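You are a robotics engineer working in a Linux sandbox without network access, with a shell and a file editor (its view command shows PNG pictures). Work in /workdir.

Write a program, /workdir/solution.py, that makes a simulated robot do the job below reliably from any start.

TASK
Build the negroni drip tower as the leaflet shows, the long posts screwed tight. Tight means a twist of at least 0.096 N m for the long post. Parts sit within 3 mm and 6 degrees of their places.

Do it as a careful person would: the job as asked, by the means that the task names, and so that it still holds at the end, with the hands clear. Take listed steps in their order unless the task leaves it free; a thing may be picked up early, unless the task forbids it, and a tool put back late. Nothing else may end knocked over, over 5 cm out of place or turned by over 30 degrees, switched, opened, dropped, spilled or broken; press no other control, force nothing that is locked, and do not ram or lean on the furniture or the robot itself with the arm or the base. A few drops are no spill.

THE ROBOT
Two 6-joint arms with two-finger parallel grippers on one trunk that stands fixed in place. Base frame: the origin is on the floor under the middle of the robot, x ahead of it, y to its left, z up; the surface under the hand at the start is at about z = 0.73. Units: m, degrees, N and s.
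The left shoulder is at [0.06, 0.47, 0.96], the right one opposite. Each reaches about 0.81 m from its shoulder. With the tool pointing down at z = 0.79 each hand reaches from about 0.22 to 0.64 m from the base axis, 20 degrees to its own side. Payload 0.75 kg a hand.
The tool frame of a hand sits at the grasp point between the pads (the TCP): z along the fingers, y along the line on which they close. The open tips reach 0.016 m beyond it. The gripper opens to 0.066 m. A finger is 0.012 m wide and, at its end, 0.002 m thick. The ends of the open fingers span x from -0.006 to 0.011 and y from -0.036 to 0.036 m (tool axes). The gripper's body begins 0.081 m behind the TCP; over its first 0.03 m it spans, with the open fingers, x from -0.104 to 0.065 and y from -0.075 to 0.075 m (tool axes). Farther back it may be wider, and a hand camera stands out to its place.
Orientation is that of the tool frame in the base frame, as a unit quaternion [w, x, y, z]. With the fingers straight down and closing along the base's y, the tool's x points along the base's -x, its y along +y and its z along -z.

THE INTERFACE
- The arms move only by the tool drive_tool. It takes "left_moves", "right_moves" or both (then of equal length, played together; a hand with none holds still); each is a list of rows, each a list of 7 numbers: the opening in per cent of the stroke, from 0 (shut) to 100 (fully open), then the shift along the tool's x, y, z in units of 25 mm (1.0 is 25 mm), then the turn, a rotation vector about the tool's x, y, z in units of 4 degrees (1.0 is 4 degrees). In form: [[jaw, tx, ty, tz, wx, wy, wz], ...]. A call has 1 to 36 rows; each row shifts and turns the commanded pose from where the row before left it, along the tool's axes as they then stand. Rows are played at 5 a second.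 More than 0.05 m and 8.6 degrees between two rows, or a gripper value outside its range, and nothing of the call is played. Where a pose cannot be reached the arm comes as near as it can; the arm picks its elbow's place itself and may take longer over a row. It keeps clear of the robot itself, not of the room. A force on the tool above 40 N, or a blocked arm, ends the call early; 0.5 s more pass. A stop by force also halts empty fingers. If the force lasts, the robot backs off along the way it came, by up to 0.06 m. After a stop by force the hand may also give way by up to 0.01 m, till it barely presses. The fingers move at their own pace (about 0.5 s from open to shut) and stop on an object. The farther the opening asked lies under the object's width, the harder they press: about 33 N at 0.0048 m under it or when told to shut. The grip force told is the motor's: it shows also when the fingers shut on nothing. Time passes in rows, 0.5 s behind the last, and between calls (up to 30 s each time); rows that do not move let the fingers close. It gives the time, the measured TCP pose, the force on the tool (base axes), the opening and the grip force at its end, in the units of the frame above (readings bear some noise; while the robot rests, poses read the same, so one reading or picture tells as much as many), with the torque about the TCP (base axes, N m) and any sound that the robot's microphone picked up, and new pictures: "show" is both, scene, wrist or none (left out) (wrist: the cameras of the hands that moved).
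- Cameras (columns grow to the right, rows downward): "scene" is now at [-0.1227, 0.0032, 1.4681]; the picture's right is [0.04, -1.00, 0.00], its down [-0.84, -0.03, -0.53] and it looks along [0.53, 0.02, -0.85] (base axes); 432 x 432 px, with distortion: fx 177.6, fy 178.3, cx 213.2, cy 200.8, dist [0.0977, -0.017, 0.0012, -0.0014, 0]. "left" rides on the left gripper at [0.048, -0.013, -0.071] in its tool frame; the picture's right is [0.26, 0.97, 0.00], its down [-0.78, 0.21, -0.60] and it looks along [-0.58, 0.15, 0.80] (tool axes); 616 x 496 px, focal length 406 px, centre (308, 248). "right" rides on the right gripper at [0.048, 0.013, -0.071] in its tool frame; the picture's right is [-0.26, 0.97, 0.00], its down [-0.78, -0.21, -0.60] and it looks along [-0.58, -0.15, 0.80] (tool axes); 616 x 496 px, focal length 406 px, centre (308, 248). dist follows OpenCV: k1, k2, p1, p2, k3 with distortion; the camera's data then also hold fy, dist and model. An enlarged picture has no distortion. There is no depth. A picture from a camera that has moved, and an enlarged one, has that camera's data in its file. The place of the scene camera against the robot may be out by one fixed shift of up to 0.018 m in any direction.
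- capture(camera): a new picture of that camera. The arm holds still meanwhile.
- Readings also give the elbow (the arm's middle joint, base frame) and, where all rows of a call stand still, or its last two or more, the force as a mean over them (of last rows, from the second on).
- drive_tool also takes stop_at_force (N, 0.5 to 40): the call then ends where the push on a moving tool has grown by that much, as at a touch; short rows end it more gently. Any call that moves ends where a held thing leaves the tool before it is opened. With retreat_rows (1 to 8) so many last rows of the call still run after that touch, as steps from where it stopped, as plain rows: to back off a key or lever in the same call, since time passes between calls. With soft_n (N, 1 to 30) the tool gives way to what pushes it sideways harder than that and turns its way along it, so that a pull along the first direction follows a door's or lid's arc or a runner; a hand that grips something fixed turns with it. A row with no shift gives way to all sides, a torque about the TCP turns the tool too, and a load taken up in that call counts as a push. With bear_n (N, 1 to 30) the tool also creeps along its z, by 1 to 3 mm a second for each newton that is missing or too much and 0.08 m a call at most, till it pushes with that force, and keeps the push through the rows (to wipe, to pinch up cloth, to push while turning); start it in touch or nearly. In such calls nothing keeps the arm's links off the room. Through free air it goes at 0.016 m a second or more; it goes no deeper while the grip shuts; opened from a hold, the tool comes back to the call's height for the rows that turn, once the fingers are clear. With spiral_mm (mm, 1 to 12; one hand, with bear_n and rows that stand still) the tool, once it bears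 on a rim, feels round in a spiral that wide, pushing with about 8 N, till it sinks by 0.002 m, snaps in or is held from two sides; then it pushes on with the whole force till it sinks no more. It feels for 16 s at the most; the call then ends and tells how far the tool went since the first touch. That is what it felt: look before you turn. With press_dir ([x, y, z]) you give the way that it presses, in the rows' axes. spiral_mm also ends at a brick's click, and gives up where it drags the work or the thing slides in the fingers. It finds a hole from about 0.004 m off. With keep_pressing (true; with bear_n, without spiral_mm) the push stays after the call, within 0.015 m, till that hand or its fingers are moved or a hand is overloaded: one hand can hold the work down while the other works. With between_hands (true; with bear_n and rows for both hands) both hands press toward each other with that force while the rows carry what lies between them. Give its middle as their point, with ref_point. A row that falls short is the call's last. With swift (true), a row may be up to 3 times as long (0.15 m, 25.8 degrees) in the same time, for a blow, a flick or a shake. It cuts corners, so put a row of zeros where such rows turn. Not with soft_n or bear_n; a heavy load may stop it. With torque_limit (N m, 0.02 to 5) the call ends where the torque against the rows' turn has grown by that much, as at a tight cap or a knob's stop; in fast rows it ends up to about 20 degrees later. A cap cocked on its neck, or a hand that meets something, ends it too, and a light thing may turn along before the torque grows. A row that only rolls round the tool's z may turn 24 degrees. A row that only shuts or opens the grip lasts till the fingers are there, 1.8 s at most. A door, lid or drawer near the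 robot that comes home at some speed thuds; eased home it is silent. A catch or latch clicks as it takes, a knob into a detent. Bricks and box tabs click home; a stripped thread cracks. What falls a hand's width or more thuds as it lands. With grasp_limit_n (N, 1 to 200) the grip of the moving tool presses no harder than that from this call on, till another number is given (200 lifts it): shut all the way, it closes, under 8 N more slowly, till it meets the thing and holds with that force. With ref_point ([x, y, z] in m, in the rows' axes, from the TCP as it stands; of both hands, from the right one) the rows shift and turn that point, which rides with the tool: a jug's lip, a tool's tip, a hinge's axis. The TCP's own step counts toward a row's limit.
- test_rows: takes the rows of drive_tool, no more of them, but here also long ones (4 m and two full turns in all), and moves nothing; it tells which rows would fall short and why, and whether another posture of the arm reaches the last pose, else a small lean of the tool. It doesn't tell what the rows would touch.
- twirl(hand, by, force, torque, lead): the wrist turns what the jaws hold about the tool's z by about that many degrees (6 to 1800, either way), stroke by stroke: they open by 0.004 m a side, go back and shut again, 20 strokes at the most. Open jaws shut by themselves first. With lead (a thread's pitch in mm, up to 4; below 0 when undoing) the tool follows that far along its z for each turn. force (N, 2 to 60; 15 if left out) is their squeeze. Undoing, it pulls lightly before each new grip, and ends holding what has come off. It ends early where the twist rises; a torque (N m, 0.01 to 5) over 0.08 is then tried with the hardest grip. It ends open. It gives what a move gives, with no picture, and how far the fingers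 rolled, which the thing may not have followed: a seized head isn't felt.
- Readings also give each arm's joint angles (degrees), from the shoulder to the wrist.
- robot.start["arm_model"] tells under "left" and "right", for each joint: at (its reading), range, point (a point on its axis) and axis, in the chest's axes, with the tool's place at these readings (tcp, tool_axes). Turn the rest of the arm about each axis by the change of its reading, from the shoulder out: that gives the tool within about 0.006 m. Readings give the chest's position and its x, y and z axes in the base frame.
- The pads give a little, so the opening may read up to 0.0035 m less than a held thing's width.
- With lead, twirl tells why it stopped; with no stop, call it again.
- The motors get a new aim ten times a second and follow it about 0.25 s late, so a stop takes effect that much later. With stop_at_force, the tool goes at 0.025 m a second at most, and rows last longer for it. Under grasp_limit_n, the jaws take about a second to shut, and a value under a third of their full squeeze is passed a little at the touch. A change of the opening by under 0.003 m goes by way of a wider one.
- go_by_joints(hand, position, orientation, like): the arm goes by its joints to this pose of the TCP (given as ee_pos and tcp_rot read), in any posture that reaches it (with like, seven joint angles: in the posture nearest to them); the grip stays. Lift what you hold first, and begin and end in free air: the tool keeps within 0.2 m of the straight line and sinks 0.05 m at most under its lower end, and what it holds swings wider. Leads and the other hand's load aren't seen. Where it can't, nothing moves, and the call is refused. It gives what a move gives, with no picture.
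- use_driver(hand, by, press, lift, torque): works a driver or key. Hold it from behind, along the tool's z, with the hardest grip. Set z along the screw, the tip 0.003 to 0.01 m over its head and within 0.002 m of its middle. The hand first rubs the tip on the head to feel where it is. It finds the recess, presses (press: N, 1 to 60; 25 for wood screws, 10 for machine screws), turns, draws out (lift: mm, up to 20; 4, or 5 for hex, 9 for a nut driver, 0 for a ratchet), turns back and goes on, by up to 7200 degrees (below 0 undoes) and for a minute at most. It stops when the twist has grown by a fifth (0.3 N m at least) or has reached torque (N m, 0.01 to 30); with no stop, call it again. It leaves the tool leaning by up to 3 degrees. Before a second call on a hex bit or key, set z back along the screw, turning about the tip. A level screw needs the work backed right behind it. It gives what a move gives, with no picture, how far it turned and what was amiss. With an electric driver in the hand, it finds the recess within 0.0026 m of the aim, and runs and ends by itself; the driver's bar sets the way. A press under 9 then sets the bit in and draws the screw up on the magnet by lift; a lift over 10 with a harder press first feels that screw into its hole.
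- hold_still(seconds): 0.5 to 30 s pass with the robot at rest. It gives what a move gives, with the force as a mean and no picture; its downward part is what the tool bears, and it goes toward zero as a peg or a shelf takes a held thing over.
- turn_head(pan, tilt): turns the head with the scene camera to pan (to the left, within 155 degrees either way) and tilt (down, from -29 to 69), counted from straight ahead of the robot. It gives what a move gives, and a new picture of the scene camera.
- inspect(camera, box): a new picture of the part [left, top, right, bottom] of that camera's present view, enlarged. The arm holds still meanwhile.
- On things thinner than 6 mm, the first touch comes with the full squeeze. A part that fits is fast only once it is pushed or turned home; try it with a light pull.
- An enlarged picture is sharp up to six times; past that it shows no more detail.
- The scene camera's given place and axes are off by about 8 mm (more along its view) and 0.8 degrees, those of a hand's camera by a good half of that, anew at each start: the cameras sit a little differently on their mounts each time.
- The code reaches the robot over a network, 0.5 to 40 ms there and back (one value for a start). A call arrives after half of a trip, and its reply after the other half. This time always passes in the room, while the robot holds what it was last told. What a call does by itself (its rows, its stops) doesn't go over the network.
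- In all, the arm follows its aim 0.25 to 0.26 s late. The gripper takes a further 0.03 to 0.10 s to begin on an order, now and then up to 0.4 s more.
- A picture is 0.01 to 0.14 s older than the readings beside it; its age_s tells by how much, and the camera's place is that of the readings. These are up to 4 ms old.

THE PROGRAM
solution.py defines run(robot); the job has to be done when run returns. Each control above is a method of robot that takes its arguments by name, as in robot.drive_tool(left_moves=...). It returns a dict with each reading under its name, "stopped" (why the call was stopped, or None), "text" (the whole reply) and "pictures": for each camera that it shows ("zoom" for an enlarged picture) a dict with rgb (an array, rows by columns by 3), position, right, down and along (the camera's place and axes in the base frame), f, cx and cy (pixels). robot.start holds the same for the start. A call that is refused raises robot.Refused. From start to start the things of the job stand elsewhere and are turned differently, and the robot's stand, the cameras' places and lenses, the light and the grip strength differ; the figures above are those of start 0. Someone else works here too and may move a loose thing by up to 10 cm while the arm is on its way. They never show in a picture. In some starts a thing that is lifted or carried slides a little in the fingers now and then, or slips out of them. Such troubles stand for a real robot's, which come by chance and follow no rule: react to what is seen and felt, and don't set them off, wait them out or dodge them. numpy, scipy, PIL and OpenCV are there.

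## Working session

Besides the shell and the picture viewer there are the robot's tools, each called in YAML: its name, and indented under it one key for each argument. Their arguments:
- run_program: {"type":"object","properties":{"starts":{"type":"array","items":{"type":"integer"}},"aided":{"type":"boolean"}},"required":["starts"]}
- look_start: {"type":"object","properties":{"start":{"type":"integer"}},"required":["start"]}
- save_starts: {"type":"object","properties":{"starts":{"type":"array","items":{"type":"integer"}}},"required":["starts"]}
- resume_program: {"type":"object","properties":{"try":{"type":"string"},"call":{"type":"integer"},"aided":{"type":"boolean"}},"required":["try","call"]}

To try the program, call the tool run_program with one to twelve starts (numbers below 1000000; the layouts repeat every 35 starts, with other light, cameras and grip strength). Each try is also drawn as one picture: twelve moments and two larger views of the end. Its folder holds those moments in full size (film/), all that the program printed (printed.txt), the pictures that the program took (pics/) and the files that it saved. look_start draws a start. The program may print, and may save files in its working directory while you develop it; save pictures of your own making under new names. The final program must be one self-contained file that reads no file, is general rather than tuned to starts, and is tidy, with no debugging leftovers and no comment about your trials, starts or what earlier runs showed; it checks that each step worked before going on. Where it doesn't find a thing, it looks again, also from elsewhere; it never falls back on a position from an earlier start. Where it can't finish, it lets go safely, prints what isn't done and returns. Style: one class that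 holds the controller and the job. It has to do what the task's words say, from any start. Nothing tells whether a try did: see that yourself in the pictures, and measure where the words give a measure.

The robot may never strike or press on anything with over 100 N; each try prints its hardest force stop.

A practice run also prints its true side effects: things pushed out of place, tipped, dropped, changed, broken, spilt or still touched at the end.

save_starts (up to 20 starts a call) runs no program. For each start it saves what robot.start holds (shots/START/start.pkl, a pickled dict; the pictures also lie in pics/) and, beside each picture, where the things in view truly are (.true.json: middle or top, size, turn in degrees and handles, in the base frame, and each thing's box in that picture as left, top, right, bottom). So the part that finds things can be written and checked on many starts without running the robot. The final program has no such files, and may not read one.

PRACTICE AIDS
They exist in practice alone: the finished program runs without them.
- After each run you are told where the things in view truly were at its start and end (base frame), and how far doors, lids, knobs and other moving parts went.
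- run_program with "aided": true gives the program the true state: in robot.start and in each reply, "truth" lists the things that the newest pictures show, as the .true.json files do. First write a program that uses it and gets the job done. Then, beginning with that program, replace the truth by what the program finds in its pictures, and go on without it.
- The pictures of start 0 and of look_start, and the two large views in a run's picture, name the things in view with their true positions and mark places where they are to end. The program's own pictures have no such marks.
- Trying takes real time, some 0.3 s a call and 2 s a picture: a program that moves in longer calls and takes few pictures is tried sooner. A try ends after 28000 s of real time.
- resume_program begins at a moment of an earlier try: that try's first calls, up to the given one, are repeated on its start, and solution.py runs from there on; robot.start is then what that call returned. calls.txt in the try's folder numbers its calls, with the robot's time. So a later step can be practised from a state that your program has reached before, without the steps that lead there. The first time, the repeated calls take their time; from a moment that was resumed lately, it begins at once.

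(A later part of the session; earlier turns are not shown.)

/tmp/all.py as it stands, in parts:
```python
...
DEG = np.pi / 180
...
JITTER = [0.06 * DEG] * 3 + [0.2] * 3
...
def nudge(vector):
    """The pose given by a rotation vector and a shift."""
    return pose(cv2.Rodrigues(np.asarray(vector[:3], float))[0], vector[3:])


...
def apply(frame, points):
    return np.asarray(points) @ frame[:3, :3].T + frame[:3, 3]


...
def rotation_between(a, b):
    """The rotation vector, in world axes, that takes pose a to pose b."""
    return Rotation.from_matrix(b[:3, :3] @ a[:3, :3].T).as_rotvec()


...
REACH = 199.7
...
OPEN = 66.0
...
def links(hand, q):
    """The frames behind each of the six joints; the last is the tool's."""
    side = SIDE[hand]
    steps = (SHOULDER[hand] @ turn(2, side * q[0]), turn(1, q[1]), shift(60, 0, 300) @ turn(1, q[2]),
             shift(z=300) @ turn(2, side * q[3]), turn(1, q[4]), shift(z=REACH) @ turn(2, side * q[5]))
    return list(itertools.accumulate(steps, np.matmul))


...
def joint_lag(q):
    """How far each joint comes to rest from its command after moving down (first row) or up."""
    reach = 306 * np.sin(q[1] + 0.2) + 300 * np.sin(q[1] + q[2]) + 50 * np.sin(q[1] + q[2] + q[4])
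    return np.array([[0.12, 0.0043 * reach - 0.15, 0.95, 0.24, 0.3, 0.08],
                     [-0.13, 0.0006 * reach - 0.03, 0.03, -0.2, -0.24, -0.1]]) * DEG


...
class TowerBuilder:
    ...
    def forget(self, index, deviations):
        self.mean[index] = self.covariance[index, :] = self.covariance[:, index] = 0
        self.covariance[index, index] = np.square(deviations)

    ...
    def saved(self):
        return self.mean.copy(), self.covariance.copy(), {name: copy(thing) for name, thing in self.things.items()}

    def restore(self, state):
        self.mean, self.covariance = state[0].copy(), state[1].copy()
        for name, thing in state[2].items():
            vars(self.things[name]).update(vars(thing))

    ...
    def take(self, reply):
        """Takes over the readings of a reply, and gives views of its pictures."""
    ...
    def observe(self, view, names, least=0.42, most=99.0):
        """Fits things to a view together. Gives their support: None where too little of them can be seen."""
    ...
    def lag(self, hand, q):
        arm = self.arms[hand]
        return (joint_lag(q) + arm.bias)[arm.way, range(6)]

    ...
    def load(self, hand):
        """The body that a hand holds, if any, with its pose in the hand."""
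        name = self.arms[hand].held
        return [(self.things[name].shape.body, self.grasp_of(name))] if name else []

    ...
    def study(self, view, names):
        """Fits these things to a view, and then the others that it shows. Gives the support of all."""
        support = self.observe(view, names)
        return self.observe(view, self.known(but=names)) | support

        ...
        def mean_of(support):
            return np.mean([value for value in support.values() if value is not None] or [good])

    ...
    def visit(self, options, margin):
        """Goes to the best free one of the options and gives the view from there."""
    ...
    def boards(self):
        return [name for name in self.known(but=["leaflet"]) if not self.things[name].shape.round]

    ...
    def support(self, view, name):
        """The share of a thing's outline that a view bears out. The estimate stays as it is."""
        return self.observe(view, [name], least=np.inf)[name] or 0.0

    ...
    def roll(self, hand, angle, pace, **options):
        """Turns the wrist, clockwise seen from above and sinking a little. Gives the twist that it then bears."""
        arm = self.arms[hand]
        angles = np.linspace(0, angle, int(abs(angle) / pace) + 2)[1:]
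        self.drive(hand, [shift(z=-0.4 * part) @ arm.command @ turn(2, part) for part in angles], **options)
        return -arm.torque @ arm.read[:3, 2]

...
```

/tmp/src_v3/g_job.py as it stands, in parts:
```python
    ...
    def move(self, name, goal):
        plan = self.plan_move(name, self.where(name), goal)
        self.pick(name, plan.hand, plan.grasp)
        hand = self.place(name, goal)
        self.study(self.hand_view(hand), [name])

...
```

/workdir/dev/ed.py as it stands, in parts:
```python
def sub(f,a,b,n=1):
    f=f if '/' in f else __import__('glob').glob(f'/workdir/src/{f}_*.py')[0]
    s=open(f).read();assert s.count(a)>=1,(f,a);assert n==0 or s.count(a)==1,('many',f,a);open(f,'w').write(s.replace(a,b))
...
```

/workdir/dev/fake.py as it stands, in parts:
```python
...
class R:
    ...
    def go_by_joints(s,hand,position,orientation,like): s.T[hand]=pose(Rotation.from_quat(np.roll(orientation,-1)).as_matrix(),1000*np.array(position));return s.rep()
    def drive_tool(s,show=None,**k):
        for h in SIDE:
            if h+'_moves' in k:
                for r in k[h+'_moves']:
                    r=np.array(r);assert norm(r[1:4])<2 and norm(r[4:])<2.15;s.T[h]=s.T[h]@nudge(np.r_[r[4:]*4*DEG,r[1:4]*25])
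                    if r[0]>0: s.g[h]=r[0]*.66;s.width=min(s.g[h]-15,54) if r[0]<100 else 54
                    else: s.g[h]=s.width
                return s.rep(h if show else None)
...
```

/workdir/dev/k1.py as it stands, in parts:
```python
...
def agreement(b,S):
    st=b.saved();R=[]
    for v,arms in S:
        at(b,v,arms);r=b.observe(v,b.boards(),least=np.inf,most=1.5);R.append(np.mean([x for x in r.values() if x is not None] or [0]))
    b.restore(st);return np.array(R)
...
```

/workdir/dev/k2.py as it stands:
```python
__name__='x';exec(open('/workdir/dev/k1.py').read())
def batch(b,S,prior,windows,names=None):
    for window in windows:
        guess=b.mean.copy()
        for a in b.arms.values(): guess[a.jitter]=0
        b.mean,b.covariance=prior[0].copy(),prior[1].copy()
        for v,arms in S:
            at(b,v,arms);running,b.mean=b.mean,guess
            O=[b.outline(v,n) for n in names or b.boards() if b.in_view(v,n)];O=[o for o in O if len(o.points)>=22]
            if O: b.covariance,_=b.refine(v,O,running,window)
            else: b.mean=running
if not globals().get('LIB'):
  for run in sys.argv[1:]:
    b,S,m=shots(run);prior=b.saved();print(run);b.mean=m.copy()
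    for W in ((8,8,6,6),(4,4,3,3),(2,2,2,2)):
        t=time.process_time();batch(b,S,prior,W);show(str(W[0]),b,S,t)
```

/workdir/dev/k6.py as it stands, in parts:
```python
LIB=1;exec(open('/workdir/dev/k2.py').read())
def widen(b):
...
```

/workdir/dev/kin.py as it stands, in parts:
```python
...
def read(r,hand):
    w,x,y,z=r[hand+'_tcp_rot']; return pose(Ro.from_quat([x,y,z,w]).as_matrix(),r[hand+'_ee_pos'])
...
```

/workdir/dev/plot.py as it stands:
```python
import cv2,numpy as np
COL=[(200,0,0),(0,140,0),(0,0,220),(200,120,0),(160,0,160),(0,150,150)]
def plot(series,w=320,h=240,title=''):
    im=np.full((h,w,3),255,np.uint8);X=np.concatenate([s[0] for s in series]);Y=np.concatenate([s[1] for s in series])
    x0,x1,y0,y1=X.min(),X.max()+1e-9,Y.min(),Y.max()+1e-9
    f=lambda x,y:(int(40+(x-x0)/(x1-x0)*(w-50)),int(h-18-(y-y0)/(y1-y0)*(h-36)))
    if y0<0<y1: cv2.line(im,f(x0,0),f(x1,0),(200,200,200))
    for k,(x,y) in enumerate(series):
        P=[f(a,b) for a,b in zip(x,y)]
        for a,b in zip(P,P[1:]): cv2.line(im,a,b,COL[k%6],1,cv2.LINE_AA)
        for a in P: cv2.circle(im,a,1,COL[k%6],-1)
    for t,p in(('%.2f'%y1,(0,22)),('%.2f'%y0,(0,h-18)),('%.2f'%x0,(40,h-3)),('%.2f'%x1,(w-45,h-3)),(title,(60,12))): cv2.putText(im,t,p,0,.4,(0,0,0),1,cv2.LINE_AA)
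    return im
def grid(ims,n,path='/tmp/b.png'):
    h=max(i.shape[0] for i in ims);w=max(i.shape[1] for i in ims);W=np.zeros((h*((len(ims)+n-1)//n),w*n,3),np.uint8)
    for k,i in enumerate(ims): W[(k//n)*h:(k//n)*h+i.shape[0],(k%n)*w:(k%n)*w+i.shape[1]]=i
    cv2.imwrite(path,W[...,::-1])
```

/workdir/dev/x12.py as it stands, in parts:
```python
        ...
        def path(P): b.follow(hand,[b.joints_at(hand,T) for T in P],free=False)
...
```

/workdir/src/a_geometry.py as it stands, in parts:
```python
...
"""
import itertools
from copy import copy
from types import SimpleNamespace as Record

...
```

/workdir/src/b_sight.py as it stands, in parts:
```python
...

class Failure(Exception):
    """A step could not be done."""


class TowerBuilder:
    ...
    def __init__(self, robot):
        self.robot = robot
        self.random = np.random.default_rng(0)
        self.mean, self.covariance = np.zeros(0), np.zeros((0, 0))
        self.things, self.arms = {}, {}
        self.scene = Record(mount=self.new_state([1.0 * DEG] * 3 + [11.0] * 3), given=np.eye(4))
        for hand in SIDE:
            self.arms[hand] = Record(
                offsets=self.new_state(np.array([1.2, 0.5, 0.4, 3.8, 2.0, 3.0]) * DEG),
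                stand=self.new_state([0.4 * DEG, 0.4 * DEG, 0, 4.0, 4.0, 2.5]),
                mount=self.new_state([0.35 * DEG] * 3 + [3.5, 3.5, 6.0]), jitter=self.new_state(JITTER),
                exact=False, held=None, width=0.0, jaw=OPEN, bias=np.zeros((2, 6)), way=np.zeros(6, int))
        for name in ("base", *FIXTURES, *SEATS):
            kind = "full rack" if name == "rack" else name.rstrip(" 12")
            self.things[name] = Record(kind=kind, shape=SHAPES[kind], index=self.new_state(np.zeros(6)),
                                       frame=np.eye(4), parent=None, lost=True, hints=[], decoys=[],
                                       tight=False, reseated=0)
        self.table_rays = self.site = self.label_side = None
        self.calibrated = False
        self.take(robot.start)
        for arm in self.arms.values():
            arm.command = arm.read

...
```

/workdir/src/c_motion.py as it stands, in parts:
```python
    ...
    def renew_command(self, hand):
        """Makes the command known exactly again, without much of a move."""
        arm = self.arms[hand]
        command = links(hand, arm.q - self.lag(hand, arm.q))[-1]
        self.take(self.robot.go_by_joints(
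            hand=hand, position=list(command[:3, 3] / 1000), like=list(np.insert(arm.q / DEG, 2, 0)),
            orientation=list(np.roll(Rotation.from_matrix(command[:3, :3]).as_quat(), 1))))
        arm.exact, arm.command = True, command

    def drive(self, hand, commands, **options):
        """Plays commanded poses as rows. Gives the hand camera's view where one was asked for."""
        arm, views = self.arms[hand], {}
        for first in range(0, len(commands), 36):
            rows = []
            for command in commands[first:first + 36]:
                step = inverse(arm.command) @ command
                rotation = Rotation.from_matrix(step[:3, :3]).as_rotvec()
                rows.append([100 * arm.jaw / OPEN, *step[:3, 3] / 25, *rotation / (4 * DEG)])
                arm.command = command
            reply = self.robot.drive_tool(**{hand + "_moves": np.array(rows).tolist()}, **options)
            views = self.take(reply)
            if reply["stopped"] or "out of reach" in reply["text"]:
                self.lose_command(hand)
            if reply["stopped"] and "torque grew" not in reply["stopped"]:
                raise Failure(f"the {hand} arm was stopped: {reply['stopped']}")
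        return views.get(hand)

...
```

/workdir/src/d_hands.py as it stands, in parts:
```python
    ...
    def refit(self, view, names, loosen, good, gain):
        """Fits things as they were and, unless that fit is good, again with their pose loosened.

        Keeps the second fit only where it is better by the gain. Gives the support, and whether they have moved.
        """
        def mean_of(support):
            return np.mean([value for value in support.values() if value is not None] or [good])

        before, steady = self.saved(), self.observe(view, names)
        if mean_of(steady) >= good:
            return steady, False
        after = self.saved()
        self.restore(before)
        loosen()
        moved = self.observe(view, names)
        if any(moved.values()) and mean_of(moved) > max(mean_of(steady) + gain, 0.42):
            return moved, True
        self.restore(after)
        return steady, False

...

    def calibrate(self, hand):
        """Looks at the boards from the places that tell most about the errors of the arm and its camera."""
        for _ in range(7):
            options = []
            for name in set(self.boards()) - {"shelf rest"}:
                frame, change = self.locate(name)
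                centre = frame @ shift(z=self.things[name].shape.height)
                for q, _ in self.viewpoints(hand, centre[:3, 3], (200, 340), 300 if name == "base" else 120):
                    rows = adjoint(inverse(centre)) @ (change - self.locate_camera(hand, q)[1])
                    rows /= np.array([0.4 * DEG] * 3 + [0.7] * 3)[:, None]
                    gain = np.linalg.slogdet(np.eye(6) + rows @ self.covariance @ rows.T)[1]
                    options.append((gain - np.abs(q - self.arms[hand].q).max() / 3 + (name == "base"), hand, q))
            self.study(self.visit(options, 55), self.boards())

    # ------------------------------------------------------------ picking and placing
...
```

```bash
cd /workdir; cat > /tmp/t.py <<'E'
exec(open('/workdir/dev/vl.py').read())
for run,h in (('042_start72','right'),('042_start72','left'),('041_start60','right'),('042_start70','left')):
    G=[int(l.split()[0]) for l in open(f'runs/{run}/calls.txt') if 'go_by' in l];print(run,h,G[:8]);R=[]
    for f in sorted(glob.glob(f'runs/{run}/vw/[0-9]*[0-9].pkl')):
        v,m,c,t,arms,scene,to=pickle.load(open(f,'rb'))
        if v.camera!=h: continue
        a=arms[h];T=links(h,a.q-joint_lag(a.q)[a.way,range(6)])[-1];C=a.command
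        R.append((int(os.path.basename(f)[:4]),*(T-C)[:3,3],*(apply(T,(0,0,-REACH))-apply(C,(0,0,-REACH))),*rotation_between(C,T)/DEG,*C[:3,3]))
    R=np.array(R)
    for k in range(0,min(len(R),110),10):
        M=np.median(R[k:k+10],0);print('  ',int(M[0]),'tcp',np.round(M[1:4],1),'wrist',np.round(M[4:7],1),'rot',M[7:10],'at',np.round(M[10:]))
E
OMP_NUM_THREADS=1 python3 /tmp/t.py
```

```text
042_start72 right [2, 6, 178, 247, 623, 625, 627, 629]
   53 tcp [ 0.5  0.7 -0.6] wrist [ 0.7  0.7 -0.5] rot [0.02 0.05 0.18] at [ 420. -342.  909.]
   74 tcp [-0.5  1.4 -0.5] wrist [-0.4  1.3 -0.5] rot [ 0.03 -0.11  0.14] at [ 386. -222.  869.]
   104 tcp [-0.1  0.9 -1.1] wrist [ 0.2  1.3 -1.2] rot [-0.11  0.17  0.22] at [335. -94. 843.]
   268 tcp [-0.9 -0.  -0.4] wrist [-1.4 -0.1 -0.4] rot [ 0.04 -0.08  0.04] at [318. -91. 868.]
   306 tcp [-1.  -0.2  0.2] wrist [-2.2  0.1  0.2] rot [-0.06 -0.35  0.18] at [315. -26. 847.]
   366 tcp [-2.6 -0.7  0.1] wrist [-3.4 -1.1  0.1] rot [ 0.22 -0.23  0.19] at [312. -26. 936.]
   401 tcp [-2.1  0.1  0.6] wrist [-3.1 -0.3  0.6] rot [ 0.05 -0.25  0.35] at [ 438. -227.  847.]
   423 tcp [-2.3 -1.9  1. ] wrist [-4.5 -2.3  1.1] rot [ 0.1  -0.63 -0.08] at [313. -29. 980.]
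042_start72 left [2, 6, 178, 247, 623, 625, 627, 629]
   34 tcp [ 0.  -0.3 -0.4] wrist [-0.  -0.2 -0.3] rot [ 0.07  0.02 -0.01] at [444. 121. 919.]
   204 tcp [-1.4 -0.   0.1] wrist [-2.3  0.1  0.2] rot [-0.11 -0.07 -0.17] at [315.  37. 904.]
   253 tcp [-3.   0.7  0.1] wrist [-1.9 -0.4  0.2] rot [ 0.15  0.17 -0.12] at [312.  38. 875.]
   436 tcp [ 0.8 -0.5 -1.4] wrist [ 0.6 -1.4 -1.1] rot [ 0.28  0.   -0.01] at [321. -60. 953.]
   468 tcp [ 2.  -0.   1.7] wrist [ 1.6 -0.3  1.5] rot [-0.02 -0.18 -0.03] at [321. -95. 959.]
   503 tcp [ 1.8 -0.7 -0.4] wrist [ 1.7 -1.  -0.2] rot [ 0.13 -0.05 -0.08] at [308.  40. 934.]
   539 tcp [ 1.8 -1.7 -0.1] wrist [ 1.7 -2.  -0. ] rot [ 0.14 -0.09  0.12] at [ 315.  -27. 1008.]
   569 tcp [ 0.7 -1.6  1.4] wrist [ 0.9 -1.6  1.4] rot [-0.06  0.1   0.04] at [ 315.  -30. 1012.]
   601 tcp [ 0.9 -0.6  1.3] wrist [ 0.5 -0.8  1.3] rot [-0.04 -0.15  0.01] at [ 315.  -28. 1012.]
   620 tcp [ 2.2 -0.4  3.6] wrist [ 1.4 -1.1  3.7] rot [ 0.22 -0.24 -0.08] at [ 315.  -26. 1008.]
041_start60 right [2, 5, 101, 236, 323, 398, 450, 608]
   49 tcp [ 0.4 -0.1 -0.5] wrist [ 0.5 -0.1 -0.7] rot [ 0.1  -0.03  0.14] at [ 406. -163.  911.]
   70 tcp [-0.1  0.3  0.6] wrist [-0.1  0.1  0.7] rot [-0.06 -0.01  0.07] at [ 439. -147.  865.]
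   158 tcp [-2.   0.8 -2.1] wrist [-1.1  1.6 -1.8] rot [-0.07  0.19  0.39] at [ 360. -169.  846.]
   372 tcp [-4.1  1.3 -2.1] wrist [-3.   0.5 -1.9] rot [0.15 0.15 0.5 ] at [362.  24. 866.]
   470 tcp [-3.2  1.  -2. ] wrist [-2.5  0.6 -1.9] rot [0.29 0.06 0.38] at [359. -32. 927.]
   553 tcp [-4.1  1.1 -1.9] wrist [-3.   0.2 -1.7] rot [0.27 0.17 0.41] at [360.  18. 964.]
   761 tcp [-4.3  0.7 -2. ] wrist [-3.4 -0.3 -1.9] rot [0.14 0.22 0.51] at [426. -11. 992.]
   801 tcp [-2.9  0.4 -1.3] wrist [-2.   0.6 -1.2] rot [0.04 0.22 0.51] at [ 361.   25. 1017.]
   847 tcp [-3.2 -0.3 -0.5] wrist [-1.8 -0.7 -0.2] rot [0.   0.23 0.59] at [ 356.   35. 1063.]
   867 tcp [-1.  -0.9  1.4] wrist [-0.8 -1.7  1. ] rot [ 0.15 -0.18  0.43] at [ 342.    7. 1136.]
042_start70 left [2, 5, 210, 283, 376, 481, 613, 666]
   32 tcp [-0.2  0.2 -0.9] wrist [ 0.1 -0.  -0.8] rot [0.11 0.   0.03] at [405. 173. 935.]
   99 tcp [-0.1 -0.7 -1.5] wrist [-0.5 -0.9 -1.5] rot [-0.01 -0.19  0.02] at [417. 148. 815.]
   143 tcp [-2.7 -1.3 -2.2] wrist [-3. -2. -2.] rot [ 0.22 -0.25 -0.1 ] at [402.  82. 899.]
   196 tcp [-1.1  0.1 -3.7] wrist [-2.6 -0.7 -3.6] rot [ 0.12 -0.14 -0.1 ] at [323.  -6. 887.]
   245 tcp [0.2 0.1 0.2] wrist [-0.1  0.   0.2] rot [-0.05 -0.14 -0.22] at [300. 123. 876.]
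   330 tcp [0.9 0.  0.2] wrist [ 0.6 -0.3  0.2] rot [ 0.1  -0.1   0.12] at [310.  90. 855.]
   360 tcp [-0.8 -0.9 -0.5] wrist [-0.9 -0.6 -0.5] rot [-0.06  0.13  0.  ] at [332.  82. 875.]
   442 tcp [-2.  -0.9 -1. ] wrist [-1.4 -0.7 -0.8] rot [-0.09  0.04 -0.15] at [432. 121. 833.]
   549 tcp [-3.3  0.7 -0.7] wrist [-3.2  0.4 -0.6] rot [-0.13  0.06 -0.34] at [334. 101. 922.]
   601 tcp [-2.2 -0.7 -1. ] wrist [-1.8 -0.6 -1. ] rot [-0.04  0.15 -0.2 ] at [358. 118. 931.]
   780 tcp [-1.7 -0.5 -0.5] wrist [-1.9 -0.2 -0.9] rot [-0.1   0.04 -0.22] at [323. 176. 941.]
```

```bash
cd /workdir; cat > solution.py <<'E'
import numpy as np
from scipy.spatial.transform import Rotation as R
def run(robot):
    def st(r): return 1e3*np.array(r['left_ee_pos']),R.from_quat(np.roll(r['left_tcp_rot'],-1))
    last=st(robot.drive_tool(left_moves=[[100,0,.2,0,0,0,.5]]*2+[[100,0,0,0,0,0,0]]*2))
    for tag,row,n in (('y.004',[0,.004,0,0,0,0],4),('y.014',[0,.014,0,0,0,0],2),('y.0014',[0,.0014,0,0,0,0],8),('z.004r',[0,0,0,0,0,.004],6),('z.014r',[0,0,0,0,0,.014],4),('z.0014r',[0,0,0,0,0,.0014],12)):
        for k in range(n): r=robot.drive_tool(left_moves=[[100,*row]]*36)
        now=st(r);print(tag,'asked',np.round(np.array(row)*36*n*[25,25,25,4,4,4],2),'got',np.round(now[0]-last[0],2),np.round((last[1].inv()*now[1]).as_rotvec(degrees=True),2));last=now
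E
```

```text
(no output)
```

run_program:
  starts: [0]
  aided: true

```text
start 0: the program ran to its end; ended at 279 s after 37 calls; force stops 0; side effects: none; picture: runs/044_start0/film.png
truly, at the start (base frame, m): tower base middle [0.473, 0.101, 0.743], turned -85.0 degrees; short post middle [0.631, 0.309, 0.801], turned -54.0 degrees; short post middle [0.666, 0.26, 0.801], turned -54.0 degrees; finial middle [0.61, -0.011, 0.743], turned -127.0 degrees; dark shelf middle [0.347, 0.346, 0.749], turned -74.0 degrees; pale shelf middle [0.443, 0.374, 0.749], turned -74.0 degrees; flask middle [0.365, -0.161, 0.763], turned -113.0 degrees; copper funnel middle [0.337, 0.087, 0.746], turned 45.0 degrees; infusion chamber middle [0.458, -0.154, 0.758], turned -106.0 degrees; peel basket middle [0.343, -0.08, 0.748], turned 8.0 degrees; drip spreader middle [0.593, 0.09, 0.738], turned -141.0 degrees; drip valve middle [0.317, -0.379, 0.751], turned 86.0 degrees; reservoir middle [0.61, 0.1, 0.775], turned -167.0 degrees; reservoir lid middle [0.469, -0.413, 0.743], turned 72.0 degrees; long post middle [0.562, 0.406, 0.815], turned 126.0 degrees; long post middle [0.597, 0.358, 0.815], turned 126.0 degrees
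truly, at the end (base frame, m): tower base middle [0.473, 0.101, 0.743], turned -85.0 degrees; short post middle [0.631, 0.309, 0.801], turned -54.0 degrees; short post middle [0.666, 0.26, 0.801], turned -54.0 degrees; finial middle [0.61, -0.011, 0.743], turned -127.0 degrees; dark shelf middle [0.347, 0.346, 0.749], turned -74.0 degrees; pale shelf middle [0.443, 0.374, 0.749], turned -74.0 degrees; flask middle [0.365, -0.161, 0.763], turned -113.0 degrees; copper funnel middle [0.337, 0.087, 0.746], turned 45.0 degrees; infusion chamber middle [0.458, -0.154, 0.758], turned -106.0 degrees; peel basket middle [0.343, -0.08, 0.748], turned 8.0 degrees; drip spreader middle [0.593, 0.09, 0.738], turned -141.0 degrees; drip valve middle [0.317, -0.379, 0.751], turned 86.0 degrees; reservoir middle [0.61, 0.1, 0.775], turned -167.0 degrees; reservoir lid middle [0.469, -0.413, 0.743], turned 72.0 degrees; long post middle [0.562, 0.406, 0.815], turned 126.0 degrees; long post middle [0.597, 0.358, 0.815], turned 126.0 degrees
y.004 asked [ 0.  14.4  0.   0.   0.   0. ] got [ 0.8 14.5  0.5] [0. 0. 0.]
y.014 asked [ 0.  25.2  0.   0.   0.   0. ] got [ 2.4 29.2  1.2] [ 0.11 -0.12  0.11]
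y.0014 asked [ 0.   10.08  0.    0.    0.    0.  ] got [-0.5  1.5  2.6] [ 0.1  -0.35 -0.12]
z.004r asked [0.   0.   0.   0.   0.   3.46] got [-0.2  0.2  0.2] [ 0.09 -0.02  4.48]
z.014r asked [0.   0.   0.   0.   0.   8.06] got [-0.3  0.3  0.1] [-0.06 -0.03  8.65]
z.0014r asked [0.   0.   0.   0.   0.   2.42] got [ 0.  -0.5  0.2] [ 0.08 -0.03  4.52]
```

```bash
cd /workdir; cat > solution.py <<'E'
import numpy as np
from scipy.spatial.transform import Rotation as R
def P(r,t):
    T=np.eye(4);T[:3,:3]=R.from_rotvec(r,degrees=True).as_matrix();T[:3,3]=t;return T
def run(robot):
    rng=np.random.default_rng(0);C=[np.eye(4)]
    def st(r): return 1e3*np.array(r['left_ee_pos']),R.from_quat(np.roll(r['left_tcp_rot'],-1))
    def go(poses,quant):
        rows=[]
        for T in poses:
            s=np.linalg.inv(C[0])@T;r,t=R.from_matrix(s[:3,:3]).as_rotvec(degrees=True),s[:3,3]
            if quant: r,t=r.round(2),t.round(1)
            C[0]=C[0]@P(r,t);rows.append([100,*map(float,t/25),*map(float,r/4)])
        return robot.drive_tool(left_moves=rows)
    def home(q): return st(go([P((1,1,1),(8,8,8))]*4+[np.eye(4)]*4,q))
    last=home(1)
    for quant in (1,0,1,0):
        for k in range(30):
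            a,b=rng.normal(0,5,3),rng.normal(0,22,3)
            go([P(a*s,b*s) for s in np.r_[np.linspace(0,1,26),np.linspace(1,0,10)]],quant)
        now=home(quant);print(quant,np.round(now[0]-last[0],2),np.round((last[1].inv()*now[1]).as_rotvec(degrees=True),2));last=now
E
```

```text
(no output)
```

run_program:
  starts: [0]
  aided: true

```text
start 0: the program ran to its end; ended at 938 s after 125 calls; force stops 0; side effects: none; picture: runs/045_start0/film.png
truly, at the start (base frame, m): tower base middle [0.473, 0.101, 0.743], turned -85.0 degrees; short post middle [0.631, 0.309, 0.801], turned -54.0 degrees; short post middle [0.666, 0.26, 0.801], turned -54.0 degrees; finial middle [0.61, -0.011, 0.743], turned -127.0 degrees; dark shelf middle [0.347, 0.346, 0.749], turned -74.0 degrees; pale shelf middle [0.443, 0.374, 0.749], turned -74.0 degrees; flask middle [0.365, -0.161, 0.763], turned -113.0 degrees; copper funnel middle [0.337, 0.087, 0.746], turned 45.0 degrees; infusion chamber middle [0.458, -0.154, 0.758], turned -106.0 degrees; peel basket middle [0.343, -0.08, 0.748], turned 8.0 degrees; drip spreader middle [0.593, 0.09, 0.738], turned -141.0 degrees; drip valve middle [0.317, -0.379, 0.751], turned 86.0 degrees; reservoir middle [0.61, 0.1, 0.775], turned -167.0 degrees; reservoir lid middle [0.469, -0.413, 0.743], turned 72.0 degrees; long post middle [0.562, 0.406, 0.815], turned 126.0 degrees; long post middle [0.597, 0.358, 0.815], turned 126.0 degrees
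truly, at the end (base frame, m): tower base middle [0.473, 0.101, 0.743], turned -85.0 degrees; short post middle [0.631, 0.309, 0.801], turned -54.0 degrees; short post middle [0.666, 0.26, 0.801], turned -54.0 degrees; finial middle [0.61, -0.011, 0.743], turned -127.0 degrees; dark shelf middle [0.347, 0.346, 0.749], turned -74.0 degrees; pale shelf middle [0.443, 0.374, 0.749], turned -74.0 degrees; flask middle [0.365, -0.161, 0.763], turned -113.0 degrees; copper funnel middle [0.337, 0.087, 0.746], turned 45.0 degrees; infusion chamber middle [0.458, -0.154, 0.758], turned -106.0 degrees; peel basket middle [0.343, -0.08, 0.748], turned 8.0 degrees; drip spreader middle [0.593, 0.09, 0.738], turned -141.0 degrees; drip valve middle [0.317, -0.379, 0.751], turned 86.0 degrees; reservoir middle [0.61, 0.1, 0.775], turned -167.0 degrees; reservoir lid middle [0.469, -0.413, 0.743], turned 72.0 degrees; long post middle [0.562, 0.406, 0.815], turned 126.0 degrees; long post middle [0.597, 0.358, 0.815], turned 126.0 degrees
1 [ 1.2 -0.3  0.6] [0.34 0.11 0.  ]
0 [-4.4  3.5 -0.2] [-0.11 -0.11 -0.  ]
1 [ 0.1  1.5 -0.7] [-0.23  0.46 -0.11]
0 [ 1.1 -3.9  1.9] [0.56 0.45 1.27]
```

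```bash
cd /workdir; grep -n "lower\|held\|^!!\|^install\|^left off" runs/040_start22/log.txt | head -20 | cut -c1-170; awk '/^install\[.long post 1/{f=1} f' runs/040_start22/log.txt | sed -n '10,75p' | cut -c1-170
```

```text
118:left off [ 1.29  0.34 -0.03 -2.76 -0.17  2.73] stand [ 0.2  -0.27] [-1.31 -9.55  1.25] mount [0.24 0.16 0.06] [1.18 3.8  4.67]
132:  held left tilt 0 gap 45.4 cost 1
139:  lower 96 spreader 0.3
152:  held left tilt 10 gap 16.9 cost 5
159:  lower 115 finial 2 -0.8
179:install['long post 1'] call 133 t=385.1 cpu=65
188:  held left tilt 20 gap 19.7 cost 1
207:  lower 152 long post 1 6.0
228:  lower 166 long post 1 6.6
245:  lower 177 long post 1 6.6
260:  lower 187 long post 1 6.8
279:  lower 200 long post 1 6.7
294:  lower 210 long post 1 6.2
307:  lower 221 long post 1 -0.4
352:install['long post 2'] call 277 t=624.6 cpu=70
359:  held left tilt 20 gap 19.7 cost 1
378:  lower 296 long post 2 -1.0
418:install['flask'] call 346 t=761.9 cpu=73
429:  held right tilt 30 gap 22.8 cost 3
449:  lower 369 flask 1.4
  held left tilt 20 gap 19.7 cost 1
  see 142 left longpost1:0.90/0.8
  see 142 left longpost1:0.93/0.9
  go 143 l 29 q [52 33 78 -2 49 13] err [-3.15 -0.01 -1.47] 0.24 F [ 0.9 -1.6  2.9] gap 19.7
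  see 144 left longpost1:0.91/0.1
  see 144 left longpost1:0.96/0.3
  see 144 left base:1.00/0.4
  go 145 l 2 q [52 34 79 -2 48 13] err [-1.59  0.23 -0.7 ] 0.34 F [-3.4  5.   1.2] gap 19.7
  see 146 left longpost1:0.93/0.1
  see 146 left longpost1:0.94/0.3
  see 146 left base:1.00/0.3
  go 147 l 2 q [52 34 79 -2 47 13] err [ 0.47 -0.19 -0.7 ] 0.17 F [ 0.7 -1.   2.3] gap 19.7
  go 148 l 1 q [52 34 80 -2 46 13] err [ 0.35  0.11 -0.6 ] 0.16 F [ 0.9 -1.7  2.5] gap 19.7
  go 149 l 16 q [52 35 80 -2 45 13] err [ 1.33 -2.91  6.89] 0.93 F [-4.7  5.7  4.8] gap 19.7
  see 150 left longpost1:0.90/0.3
  see 150 left longpost1:0.96/2.5
  go 151 l 16 q [52 36 79 -3 45 13] err [ 1.38 -3.09  7.08] 0.82 F [-2.9  3.2  5.5] gap 19.7
  see 152 left longpost1:0.91/0.3
  see 152 left longpost1:0.95/3.4
  lower 152 long post 1 6.0
  go 153 l 2 q [52 34 77 -2 48 13] err [-0.44  1.13 -3.3 ] 0.68 F [-0.7  0.9 -5.3] gap 19.7
  see 154 left longpost1:0.90/0.2
  see 154 left longpost1:0.98/2.1
  slid 154 long post 1 [-0.2 -1.5 104.3 y-90 t158.2]
  see 154 left base:1.00/0.3
  go 155 l 2 q [52 32 80 -3 46 14] err [ 0.42  0.11 -2.19] 0.44 F [  8.3 -10.3  -3.1] gap 19.7
  go 156 l 1 q [52 33 81 -3 45 14] err [-0.53  0.6  -1.09] 0.30 F [  7.8 -10.6  -2.6] gap 19.7
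  see 157 left longpost1:0.99/0.0
  see 157 left base:1.00/0.1
  go 158 l 2 q [52 33 81 -3 44 14] err [-1.81  0.43 -1.72] 0.40 F [-2.2  3.3  0.7] gap 19.7
  go 159 l 1 q [52 33 81 -3 44 14] err [-1.03  0.02 -1.72] 0.32 F [-0.5  0.4  1.4] gap 19.7
  go 160 l 1 q [52 34 81 -3 44 14] err [-0.74 -0.18 -0.42] 0.17 F [ 5.2 -6.5 -4.2] gap 19.7
  go 161 l 1 q [52 34 81 -3 44 14] err [-0.74 -0.18  0.28] 0.17 F [ 1.7 -1.2 -3. ] gap 19.7
  go 162 l 1 q [52 34 81 -4 44 14] err [-0.65 -0.38  1.08] 0.12 F [ 1.3 -3.  -2.2] gap 19.7
  go 163 l 16 q [52 35 82 -4 43 14] err [ 1.25 -2.8   7.27] 1.14 F [-4.6  5.9  4.9] gap 19.7
  see 164 left longpost1:0.94/0.2
  go 165 l 16 q [52 35 80 -4 43 15] err [ 1.09 -2.94  7.56] 0.98 F [-4.4  5.7  4.4] gap 19.7
  see 166 left longpost1:0.90/0.2
  see 166 left longpost1:0.98/1.4
  slid 166 long post 1 [-0.2 -1.4 104.2 y-90 t157.4]
  lower 166 long post 1 6.6
  go 167 l 2 q [52 33 79 -3 45 14] err [-0.84  1.13 -2.45] 0.56 F [ 0.   0.3 -5.1] gap 19.7
  see 168 left longpost1:1.00/0.2
  see 168 left base:1.00/0.2
  go 169 l 2 q [52 33 81 -4 44 15] err [ 0.81 -1.29  1.38] 0.54 F [  7.2 -10.8  -1.8] gap 19.7
  see 170 left longpost1:0.99/0.1
  see 170 left base:1.00/0.3
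  go 171 l 2 q [52 33 81 -4 44 15] err [ 0.6  -0.56  2.18] 0.48 F [ 0.7 -1.6  2.8] gap 19.7
  go 172 l 1 q [52 34 81 -4 43 15] err [ 1.18  1.04 -0.42] 0.50 F [0.4 0.  1.6] gap 19.7
  go 173 l 1 q [52 34 81 -4 43 15] err [-0.43  0.04 -0.42] 0.18 F [-0.6  0.5  2.2] gap 19.7
  go 174 l 16 q [52 35 82 -4 42 15] err [ 1.95 -3.29  7.47] 1.42 F [-3.6  4.3  5.1] gap 19.7
  see 175 left longpost1:0.90/0.2
  see 175 left longpost1:0.92/1.5
  go 176 l 16 q [52 36 80 -4 42 15] err [ 0.72 -3.26  7.36] 1.22 F [-5.5  6.   4.4] gap 19.7
  see 177 left longpost1:0.81/0.1
  see 177 left longpost1:0.95/3.4
  slid 177 long post 1 [-0.2 -1.6 103.9 y-90 t155.5]
  lower 177 long post 1 6.6
  go 178 l 2 q [52 34 79 -4 44 15] err [-2.64  0.33 -3.63] 0.64 F [-1.3 -0.8 -6.7] gap 19.7
  see 179 left longpost1:0.95/0.1
  see 179 left base:1.00/0.2
  go 180 l 3 q [52 32 84 -5 41 15] err [-1.   -1.17 -1.12] 0.23 F [  7.4 -10.4  -2.9] gap 19.7
  see 181 left longpost1:0.96/0.0
  see 181 left base:1.00/0.1
  go 182 l 2 q [52 32 84 -5 40 16] err [-0.06  0.26 -0.52] 0.20 F [0.1 0.  3.6] gap 19.7
  go 183 l 1 q [52 32 84 -5 40 16] err [-0.18  0.06  0.18] 0.13 F [ 0.3 -0.8  2.7] gap 19.7
```

```bash
cd /workdir; grep -n -B4 -A6 "CALL" runs/042_start75/log.txt | cut -c1-420 | head -40; grep -h "CALL" runs/0[34]*/log.txt | cut -d'|' -f2 | sed 's/row [0-9]*//; s/[0-9.]* N/N/g' | cut -c1-130 | sort | uniq -c | sort -rn | head -20
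```

```text
482-  go roll -300 twist -0.017 sq 0 gap 38.5
483-  see 334 right base:0.92/1.6 longpost1:0.92/2.2
484-  go 335 r 1 q [  57   35   76    8   68 -150] err [ 0.96 -0.43 -0.43] 0.31 F [ 7.1  9.9 -2.1] gap 38.5
485-  go 336 r 1 q [  57   35   76    8   68 -150] err [ 0.46 -0.23 -0.33] 0.31 F [ 4.9  7.8 -2.6] gap 38.5
486:  CALL 338 drive_tool | stopped in row 21 (right hand): the torque grew by the amount asked; the commanded pose is now the measured one | right joints allow a turn about the tool's z of: [50.0, -290.0] | stopped in row 21 (right hand): the torque grew by the amount asked; the commanded pose is now the measured one
487-  go roll 300 twist -0.080 sq 33 gap 19.4
488-  go roll -268 twist -0.049 sq 0 gap 38.5
489-  see 342 right base:0.95/1.2 longpost1:0.91/1.8
490-  go 343 r 1 q [  57   35   77    8   67 -150] err [-1.93 -1.67  1.08] 0.74 F [1.  2.2 2.7] gap 38.5
491-  go 344 r 1 q [  57   35   77    8   67 -150] err [-1.73 -1.57  0.88] 0.55 F [-1.4 -1.6  1.6] gap 38.5
492-  go 345 r 1 q [  57   35   77    8   67 -150] err [-1.43 -1.47 -0.31] 0.36 F [-1.5 -3.6  1. ] gap 38.5
--
781-  see 517 left longpost2:0.75/2.0
782-  slid 517 long post 2 [8.8 1.4 35.8 y11 t117.0]
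783-  go 518 l 5 q [ 71  39 122 -71  66 161] err [ 3.28 -0.8  -2.78] 3.66 F [-2.2  4.5  5.1] gap 19.4
784-  go 519 l 3 q [ 71  40 122 -72  66 162] err [ 4.   -1.55  1.58] 3.96 F [-3.1  2.4 10.7] gap 19.4
785:  CALL 520 drive_tool | None | left hand out of reach, approached as far as the arm can: row 2 (row 2: the arm would meet the robot's body; short by 0.007 m and 1.0 degrees) | left joints allow a turn about the tool's z of: [140.0, -10.0]
786-  go 520 l 6 q [ 71  43 121 -72  65 164] err [ 4.04 -1.8  17.13] 4.08 F [-3.2  3.3 13. ] gap 19.4
787-  see 521 left longpost2:0.72/0.1
788-  see 521 left longpost2:0.73/0.0
789-  lower 521 long post 2 14.2
790-  go 522 l 1 q [ 70  37 122 -70  62 157] err [-1.57  0.72 -0.7 ] 0.89 F [ 1.5 -6.  -8.3] gap 19.4
791-  see 523 left longpost2:0.73/0.1
792-  see 523 left longpost2:0.73/0.3
793-  go 524 l 3 q [ 72  39 122 -71  66 162] err [4.5  0.39 3.6 ] 3.43 F [0.1 2.2 2.8] gap 19.4
794:  CALL 525 drive_tool | None | left hand out of reach, approached as far as the arm can: row 2 (row 2: the arm would meet the robot's body; short by 0.007 m and 1.0 degrees) | left joints allow a turn about the tool's z of: [170.0, -10.0]
795-  go 525 l 7 q [ 72  42 121 -72  65 164] err [ 3.14 -1.36 19.85] 3.45 F [-2.9  4.   3.1] gap 19.4
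796-  see 526 left longpost2:0.70/0.0
797-  see 526 left longpost2:0.71/0.3
798-  lower 526 long post 2 17.1
799-  go 527 l 1 q [ 70  37 122 -71  63 158] err [-0.02 -0.21  1.08] 0.18 F [-2.   2.8  3.9] gap 19.4
800-  see 528 left longpost2:0.72/0.1
801-  see 528 left longpost2:0.73/0.5
802:  CALL 529 drive_tool | None | left hand out of reach, approached as far as the arm can: row 1 (row 1: the arm would meet the robot's body; short by 0.004 m and 3.0 degrees) | left joints allow a turn about the tool's z of: [0.0, -10.0]
803-  go 529 l 2 q [ 71  39 121 -71  65 162] err [ 0.61 -1.24  4.21] 3.18 F [-0.9  2.7  2.8] gap 19.4
804:  CALL 530 drive_tool | None | left hand out of reach, approached as far as the arm can: row 1 (row 1: the arm would meet the robot's body; short by 0.003 m and 3.0 degrees) | left joints allow a turn about the tool's z of: [0.0, -10.0]
805-  go 530 l 7 q [ 71  42 120 -72  65 164] err [ 0.35 -1.38 19.56] 3.29 F [-1.   2.4  3.6] gap 19.4
806-  see 531 left longpost2:0.74/0.0
807-  see 531 left longpost2:0.76/0.6
808-  lower 531 long post 2 16.8
     64  stopped in  (left hand): the torque grew by the amount asked; the commanded pose is now the measured one 
     29 None 
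     27  stopped in  (right hand): the torque grew by the amount asked; the commanded pose is now the measured one 
     11  stopped in  (right hand): the held thing left the tool; the commanded pose is now the measured one 
     10  stopped in  (left hand): the held thing left the tool; the commanded pose is now the measured one 
      4  stopped in  (left hand): the force on the tool passed its limit at N (the readings are from after the stop); the commanded pose i
```

```bash
cd /workdir; cat dev/ed.py dev/x1.py; python3 - <<'E'
exec(open('/workdir/dev/ed.py').read())
sub('b','np.array([1.2, 0.5, 0.4, 3.8, 2.0, 3.0]) * DEG','np.array([1.6, 0.5, 0.5, 4.2, 2.0, 3.3]) * DEG')
sub('b','[0.4 * DEG, 0.4 * DEG, 0, 4.0, 4.0, 2.5]','[0.4 * DEG, 0.4 * DEG, 0, 7.0, 7.0, 2.5]')
sub('b','[0.35 * DEG] * 3 + [3.5, 3.5, 6.0]','[0.35 * DEG] * 3 + [4.5, 4.5, 6.0]')
sub('c','''        """Makes the command known exactly again, without much of a move."""
        arm = self.arms[hand]
        command = links(hand, arm.q - self.lag(hand, arm.q))[-1]
        self.take(self.robot.go_by_joints(
            hand=hand, position=list(command[:3, 3] / 1000), like=list(np.insert(arm.q / DEG, 2, 0)),
            orientation=list(np.roll(Rotation.from_matrix(command[:3, :3]).as_quat(), 1))))
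        arm.exact, arm.command = True, command
''','''        """Makes the command known exactly again, without much of a move. Close to the robot's body that has to wait."""
        arm = self.arms[hand]
        command = links(hand, arm.q - self.lag(hand, arm.q))[-1]
        with suppress(self.robot.Refused):
            self.take(self.robot.go_by_joints(
                hand=hand, position=list(command[:3, 3] / 1000), like=list(np.insert(arm.q / DEG, 2, 0)),
                orientation=list(np.roll(Rotation.from_matrix(command[:3, :3]).as_quat(), 1))))
            arm.exact, arm.command = True, command
''')
sub('a','import itertools\n','import itertools\nfrom contextlib import suppress\n')
sub('c','''        """Plays commanded poses as rows. Gives the hand camera's view where one was asked for."""
''','''        """Plays commanded poses as rows, in the robot's steps of 0.1 mm and 0.01 degrees. Gives the view, if asked for."""
''')
sub('c','''                rotation = Rotation.from_matrix(step[:3, :3]).as_rotvec()
                rows.append([100 * arm.jaw / OPEN, *step[:3, 3] / 25, *rotation / (4 * DEG)])
                arm.command = command
''','''                degrees, way = Rotation.from_matrix(step[:3, :3]).as_rotvec(degrees=True).round(2), step[:3, 3].round(1)
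                rows.append([100 * arm.jaw / OPEN, *way / 25, *degrees / 4])
                arm.command = arm.command @ nudge([*degrees * DEG, *way])
''')
sub('d','''    def calibrate(self, hand):
        """Looks at the boards from the places that tell most about the errors of the arm and its camera."""
        for _ in range(7):
''','''    def replay(self, hand, state, shots):
        """Fits the boards afresh to views, each with its joint readings. Gives the mean support and the estimate."""
        arm, supports = self.arms[hand], []
        self.restore(state)
        now = arm.q
        for view, arm.q in shots:
            self.forget(arm.jitter, JITTER)
            supports.append(mean_support(self.observe(view, self.boards()), 0.0))
        arm.q = now
        return np.mean(supports), self.saved()

    def calibrate(self, hand):
        """Looks at the boards from the places that tell most about the errors of the arm and its camera.

        A wrong first fit would mislead all later ones, so each view gets its turn as the first.
        """
        before, shots = self.saved(), []
        for _ in range(7):
''')
sub('d','''            self.study(self.visit(options, 55), self.boards())
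''','''            shots.append((self.visit(options, 55), self.arms[hand].q))
            fits = [self.replay(hand, before, shots[k:] + shots[:k]) for k in range(len(shots))]
            self.restore(max(fits, key=lambda fit: fit[0])[1])
        fits = [self.saved()]
''')
sub('d','''        def mean_of(support):
            return np.mean([value for value in support.values() if value is not None] or [good])

''','')
sub('d','if mean_of(steady) >= good','if mean_support(steady, good) >= good')
sub('d','mean_of(moved) > max(mean_of(steady) + gain, 0.42)','mean_support(moved, good) > max(mean_support(steady, good) + gain, 0.42)')
sub('b','''class Failure(Exception):''','''def mean_support(support, unseen):
    return np.mean([value for value in support.values() if value is not None] or [unseen])


class Failure(Exception):''')
E
cat > dev/k8.py <<'E'
LIB=1;exec(open('/workdir/dev/k2.py').read())
def widen(b):
    for a in b.arms.values():
        b.forget(a.offsets,np.array([1.6,0.5,0.5,4.2,2.0,3.3])*DEG);b.forget(a.stand,[.4*DEG,.4*DEG,0,7,7,2.5]);b.forget(a.mount,[.35*DEG]*3+[4.5,4.5,6])
for run in sys.argv[1:]:
    b,S,m=shots(run);widen(b);print(run)
    for part in (S[:7],S[7:]):
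        h=part[0][0].camera;b.arms=part[0][1];sh=[(v,a[h].q) for v,a in part];before=b.saved();t=time.process_time()
        fits=[b.replay(h,before,sh[k:]+sh[:k]) for k in range(7)];out=[]
        best=max(fits,key=lambda f:f[0])
        for sc,st in fits: b.restore(st);out.append('%2d/%2d'%(100*sc,100*agreement(b,part).mean()))
        b.arms=part[0][1];sc,st=b.replay(h,(best[1][0],*before[1:]),sh);a=b.arms[h]
        print('  ',*out,'| again %2d/%2d'%(100*sc,100*agreement(b,part).mean()),np.round(b.mean[a.offsets]/DEG,1),np.round(b.mean[a.stand[3:]]),'%.1fs'%(time.process_time()-t),flush=True)
E
(OMP_NUM_THREADS=1 python3 dev/k8.py 042_start75 042_start72 042_start73 042_start70 042_start71 042_start77 > /tmp/k6a.txt 2>&1 &) ; OMP_NUM_THREADS=1 python3 dev/k8.py 041_start59 040_start25 040_start27 042_start74 042_start76 040_start22 > /tmp/k6b.txt 2>&1; sleep 10; cat /tmp/k6a.txt /tmp/k6b.txt | cut -c1-200
```

```text
def sub(f,a,b,n=1):
    f=f if '/' in f else __import__('glob').glob(f'/workdir/src/{f}_*.py')[0]
    s=open(f).read();assert s.count(a)>=1,(f,a);assert n==0 or s.count(a)==1,('many',f,a);open(f,'w').write(s.replace(a,b))
def cut(f,a,b,new):
    "replace from the start of a up to (not including) b"
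    f=f if '/' in f else __import__('glob').glob(f'/workdir/src/{f}_*.py')[0]
    s=open(f).read();i=s.index(a);j=s.index(b,i+1) if b else len(s);open(f,'w').write(s[:i]+new+s[j:])
# x1.py RUN:call:name ... : redo an examine view as a stray -> /tmp/b.png
exec(open('/workdir/dev/vl.py').read())
from plot import grid
ims=[];old=TowerBuilder.evidence
def ev(s,v,o,*a):
    r=old(s,v,o,*a)
    if not a: print('   ev t%.0f %.0f/%d'%(tilt_of(s.where(o.name))/DEG,r,len(o.points)),end='')
    return r
TowerBuilder.evidence=ev
for a in sys.argv[1:]:
    run,k,n=a.split(':');n=n.replace('_',' ');b,v=vload(f"{run}/vw/{int(k):04d}*.pkl");T=b.where(n);th=b.things[n]
    th.hints=th.hints or [T];th.lost=True;b.observe(v,b.boards(),least=.6);b.sort_colours(v);t=time.process_time();print(a,end='');b.find(v,[n],near=T)
    print('  ->',th.lost,ps(b.where(n)),'%.0fs'%(time.process_time()-t),flush=True)
    im=crop(b,v,draw(b,v,[n],zoom=1 if 'post' in n else 1.5),n,150,1 if 'post' in n else 1.5);cv2.putText(im,a[4:],(5,14),0,.45,(255,255,0),1);ims.append(im)
grid(ims,6)
042_start75
   74/76 66/73 70/74 65/74 72/75 73/76 70/78 | again 78/79 [ 1.9  0.8 -0.6 -2.9  1.7 -1.4] [ 26. -12.   2.] 11.5s
   85/91 71/88 82/89 60/61 86/90 76/85 84/91 | again 91/91 [ 1.2  0.6 -0.1 -7.3  0.5 -2.5] [ 6. -3. -0.] 11.8s
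042_start72
   79/80 79/80 78/81 73/81 76/80 78/80 78/81 | again 80/81 [-0.1  0.2  0.2  0.6 -2.2  2.7] [-17.   2.   4.] 10.2s
   91/91 88/91 91/91 91/91 89/90 88/91 92/91 | again 92/91 [ 1.2  0.1 -0.3 -3.7  0.2  2.2] [-10.   1.   1.] 12.0s
042_start73
   78/78 76/77 79/79 77/78 76/78 76/77 75/78 | again 78/79 [-1.2 -0.1 -0.5  3.2  0.9  2. ] [8. 3. 3.] 10.8s
   76/77 77/77 76/76 76/76 75/76 77/77 78/78 | again 78/78 [ 0.1 -0.1  0.1  0.  -1.9 -2.6] [ 3. -1.  2.] 10.7s
042_start70
   82/82 81/82 82/82 82/82 82/82 81/82 81/82 | again 82/82 [ 1.2  0.2  0.2 -2.7 -0.5  0.4] [  3. -10.   1.] 11.4s
   84/86 87/88 87/87 86/87 86/88 87/87 87/87 | again 87/87 [-1.4  0.  -0.3  2.5  2.7 -2.1] [ 1. -8.  1.] 11.1s
042_start71
   80/82 78/81 81/83 79/82 82/83 83/84 84/84 | again 86/85 [-0.9 -0.2 -0.2  1.7  1.6 -4.6] [ 2. -0.  0.] 12.0s
   89/89 89/89 90/89 90/89 90/90 87/89 87/89 | again 89/89 [-0.8  0.   0.2  2.8  0.1  1.2] [ 2. -3.  2.] 9.9s
042_start77
   85/82 83/83 80/82 83/82 81/83 83/82 81/82 | again 85/85 [-0.2  0.3 -0.1 -0.4  0.9  3.7] [4. 1. 1.] 10.8s
   94/94 94/94 94/94 94/94 94/94 93/94 94/94 | again 94/94 [-0.1 -0.1 -0.1  0.9 -0.7 -4.4] [ 2. -0.  1.] 7.6s
041_start59
   69/71 74/80 75/77 71/80 79/82 56/68 62/70 | again 80/80 [-2.7 -0.4  0.4  7.8 -1.4  0.9] [-26.  11.   2.] 10.7s
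   88/87 88/88 85/86 84/85 86/87 86/87 86/87 | again 88/88 [ 0.9 -0.3 -0.  -0.9 -0.8  2.5] [-16.   0.   0.] 7.5s
040_start25
   62/64 63/64 65/66 58/64 65/65 68/70 61/61 | again 68/68 [-0.3 -0.  -0.4 -0.3  0.7  5.7] [-5.  4.  2.] 10.6s
   88/88 89/87 88/88 88/88 88/88 88/88 88/88 | again 88/88 [ 0.5  0.2 -0.6 -0.6 -0.   7.3] [-2.  3.  0.] 10.4s
040_start27
   72/72 78/80 77/80 74/78 78/80 76/78 76/78 | again 80/80 [-0.9 -0.8  0.1 -0.1  2.3 -1.6] [9. 6. 2.] 11.2s
   87/88 87/88 87/88 87/88 88/88 87/88 88/88 | again 88/88 [ 0.8  0.5 -0.2 -0.9  1.9  4.9] [16.  8.  3.] 11.2s
042_start74
   82/83 82/83 80/81 81/83 80/82 80/83 82/83 | again 83/83 [ 0.3 -0.1 -0.1 -0.1 -2.5 -0.1] [ 8. -7.  2.] 13.3s
   82/91 87/91 84/91 90/90 90/91 87/90 90/90 | again 92/90 [ 0.4 -0.4 -0.3 -2.6 -2.9  6.2] [-1. -5.  0.] 12.9s
042_start76
   86/87 87/87 87/87 87/87 86/87 87/87 87/87 | again 87/87 [-0.4 -0.3  0.2  1.1  2.   2.1] [ 7. -0.  1.] 9.9s
   93/93 92/93 86/93 90/93 93/93 92/92 92/93 | again 94/93 [ 0.8 -0.3  0.3 -2.5 -0.4 -6.7] [1. 1. 2.] 7.9s
040_start22
   88/88 88/88 87/88 88/88 88/88 88/88 88/88 | again 89/88 [ 1.1  0.3 -0.  -2.7 -0.1  2.8] [ -1. -11.  -0.] 10.5s
   80/79 78/79 77/77 78/77 77/77 77/78 80/79 | again 82/82 [ 1.1  0.   0.1 -4.7  1.   2.1] [-3. -5.  1.] 11.1s
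```

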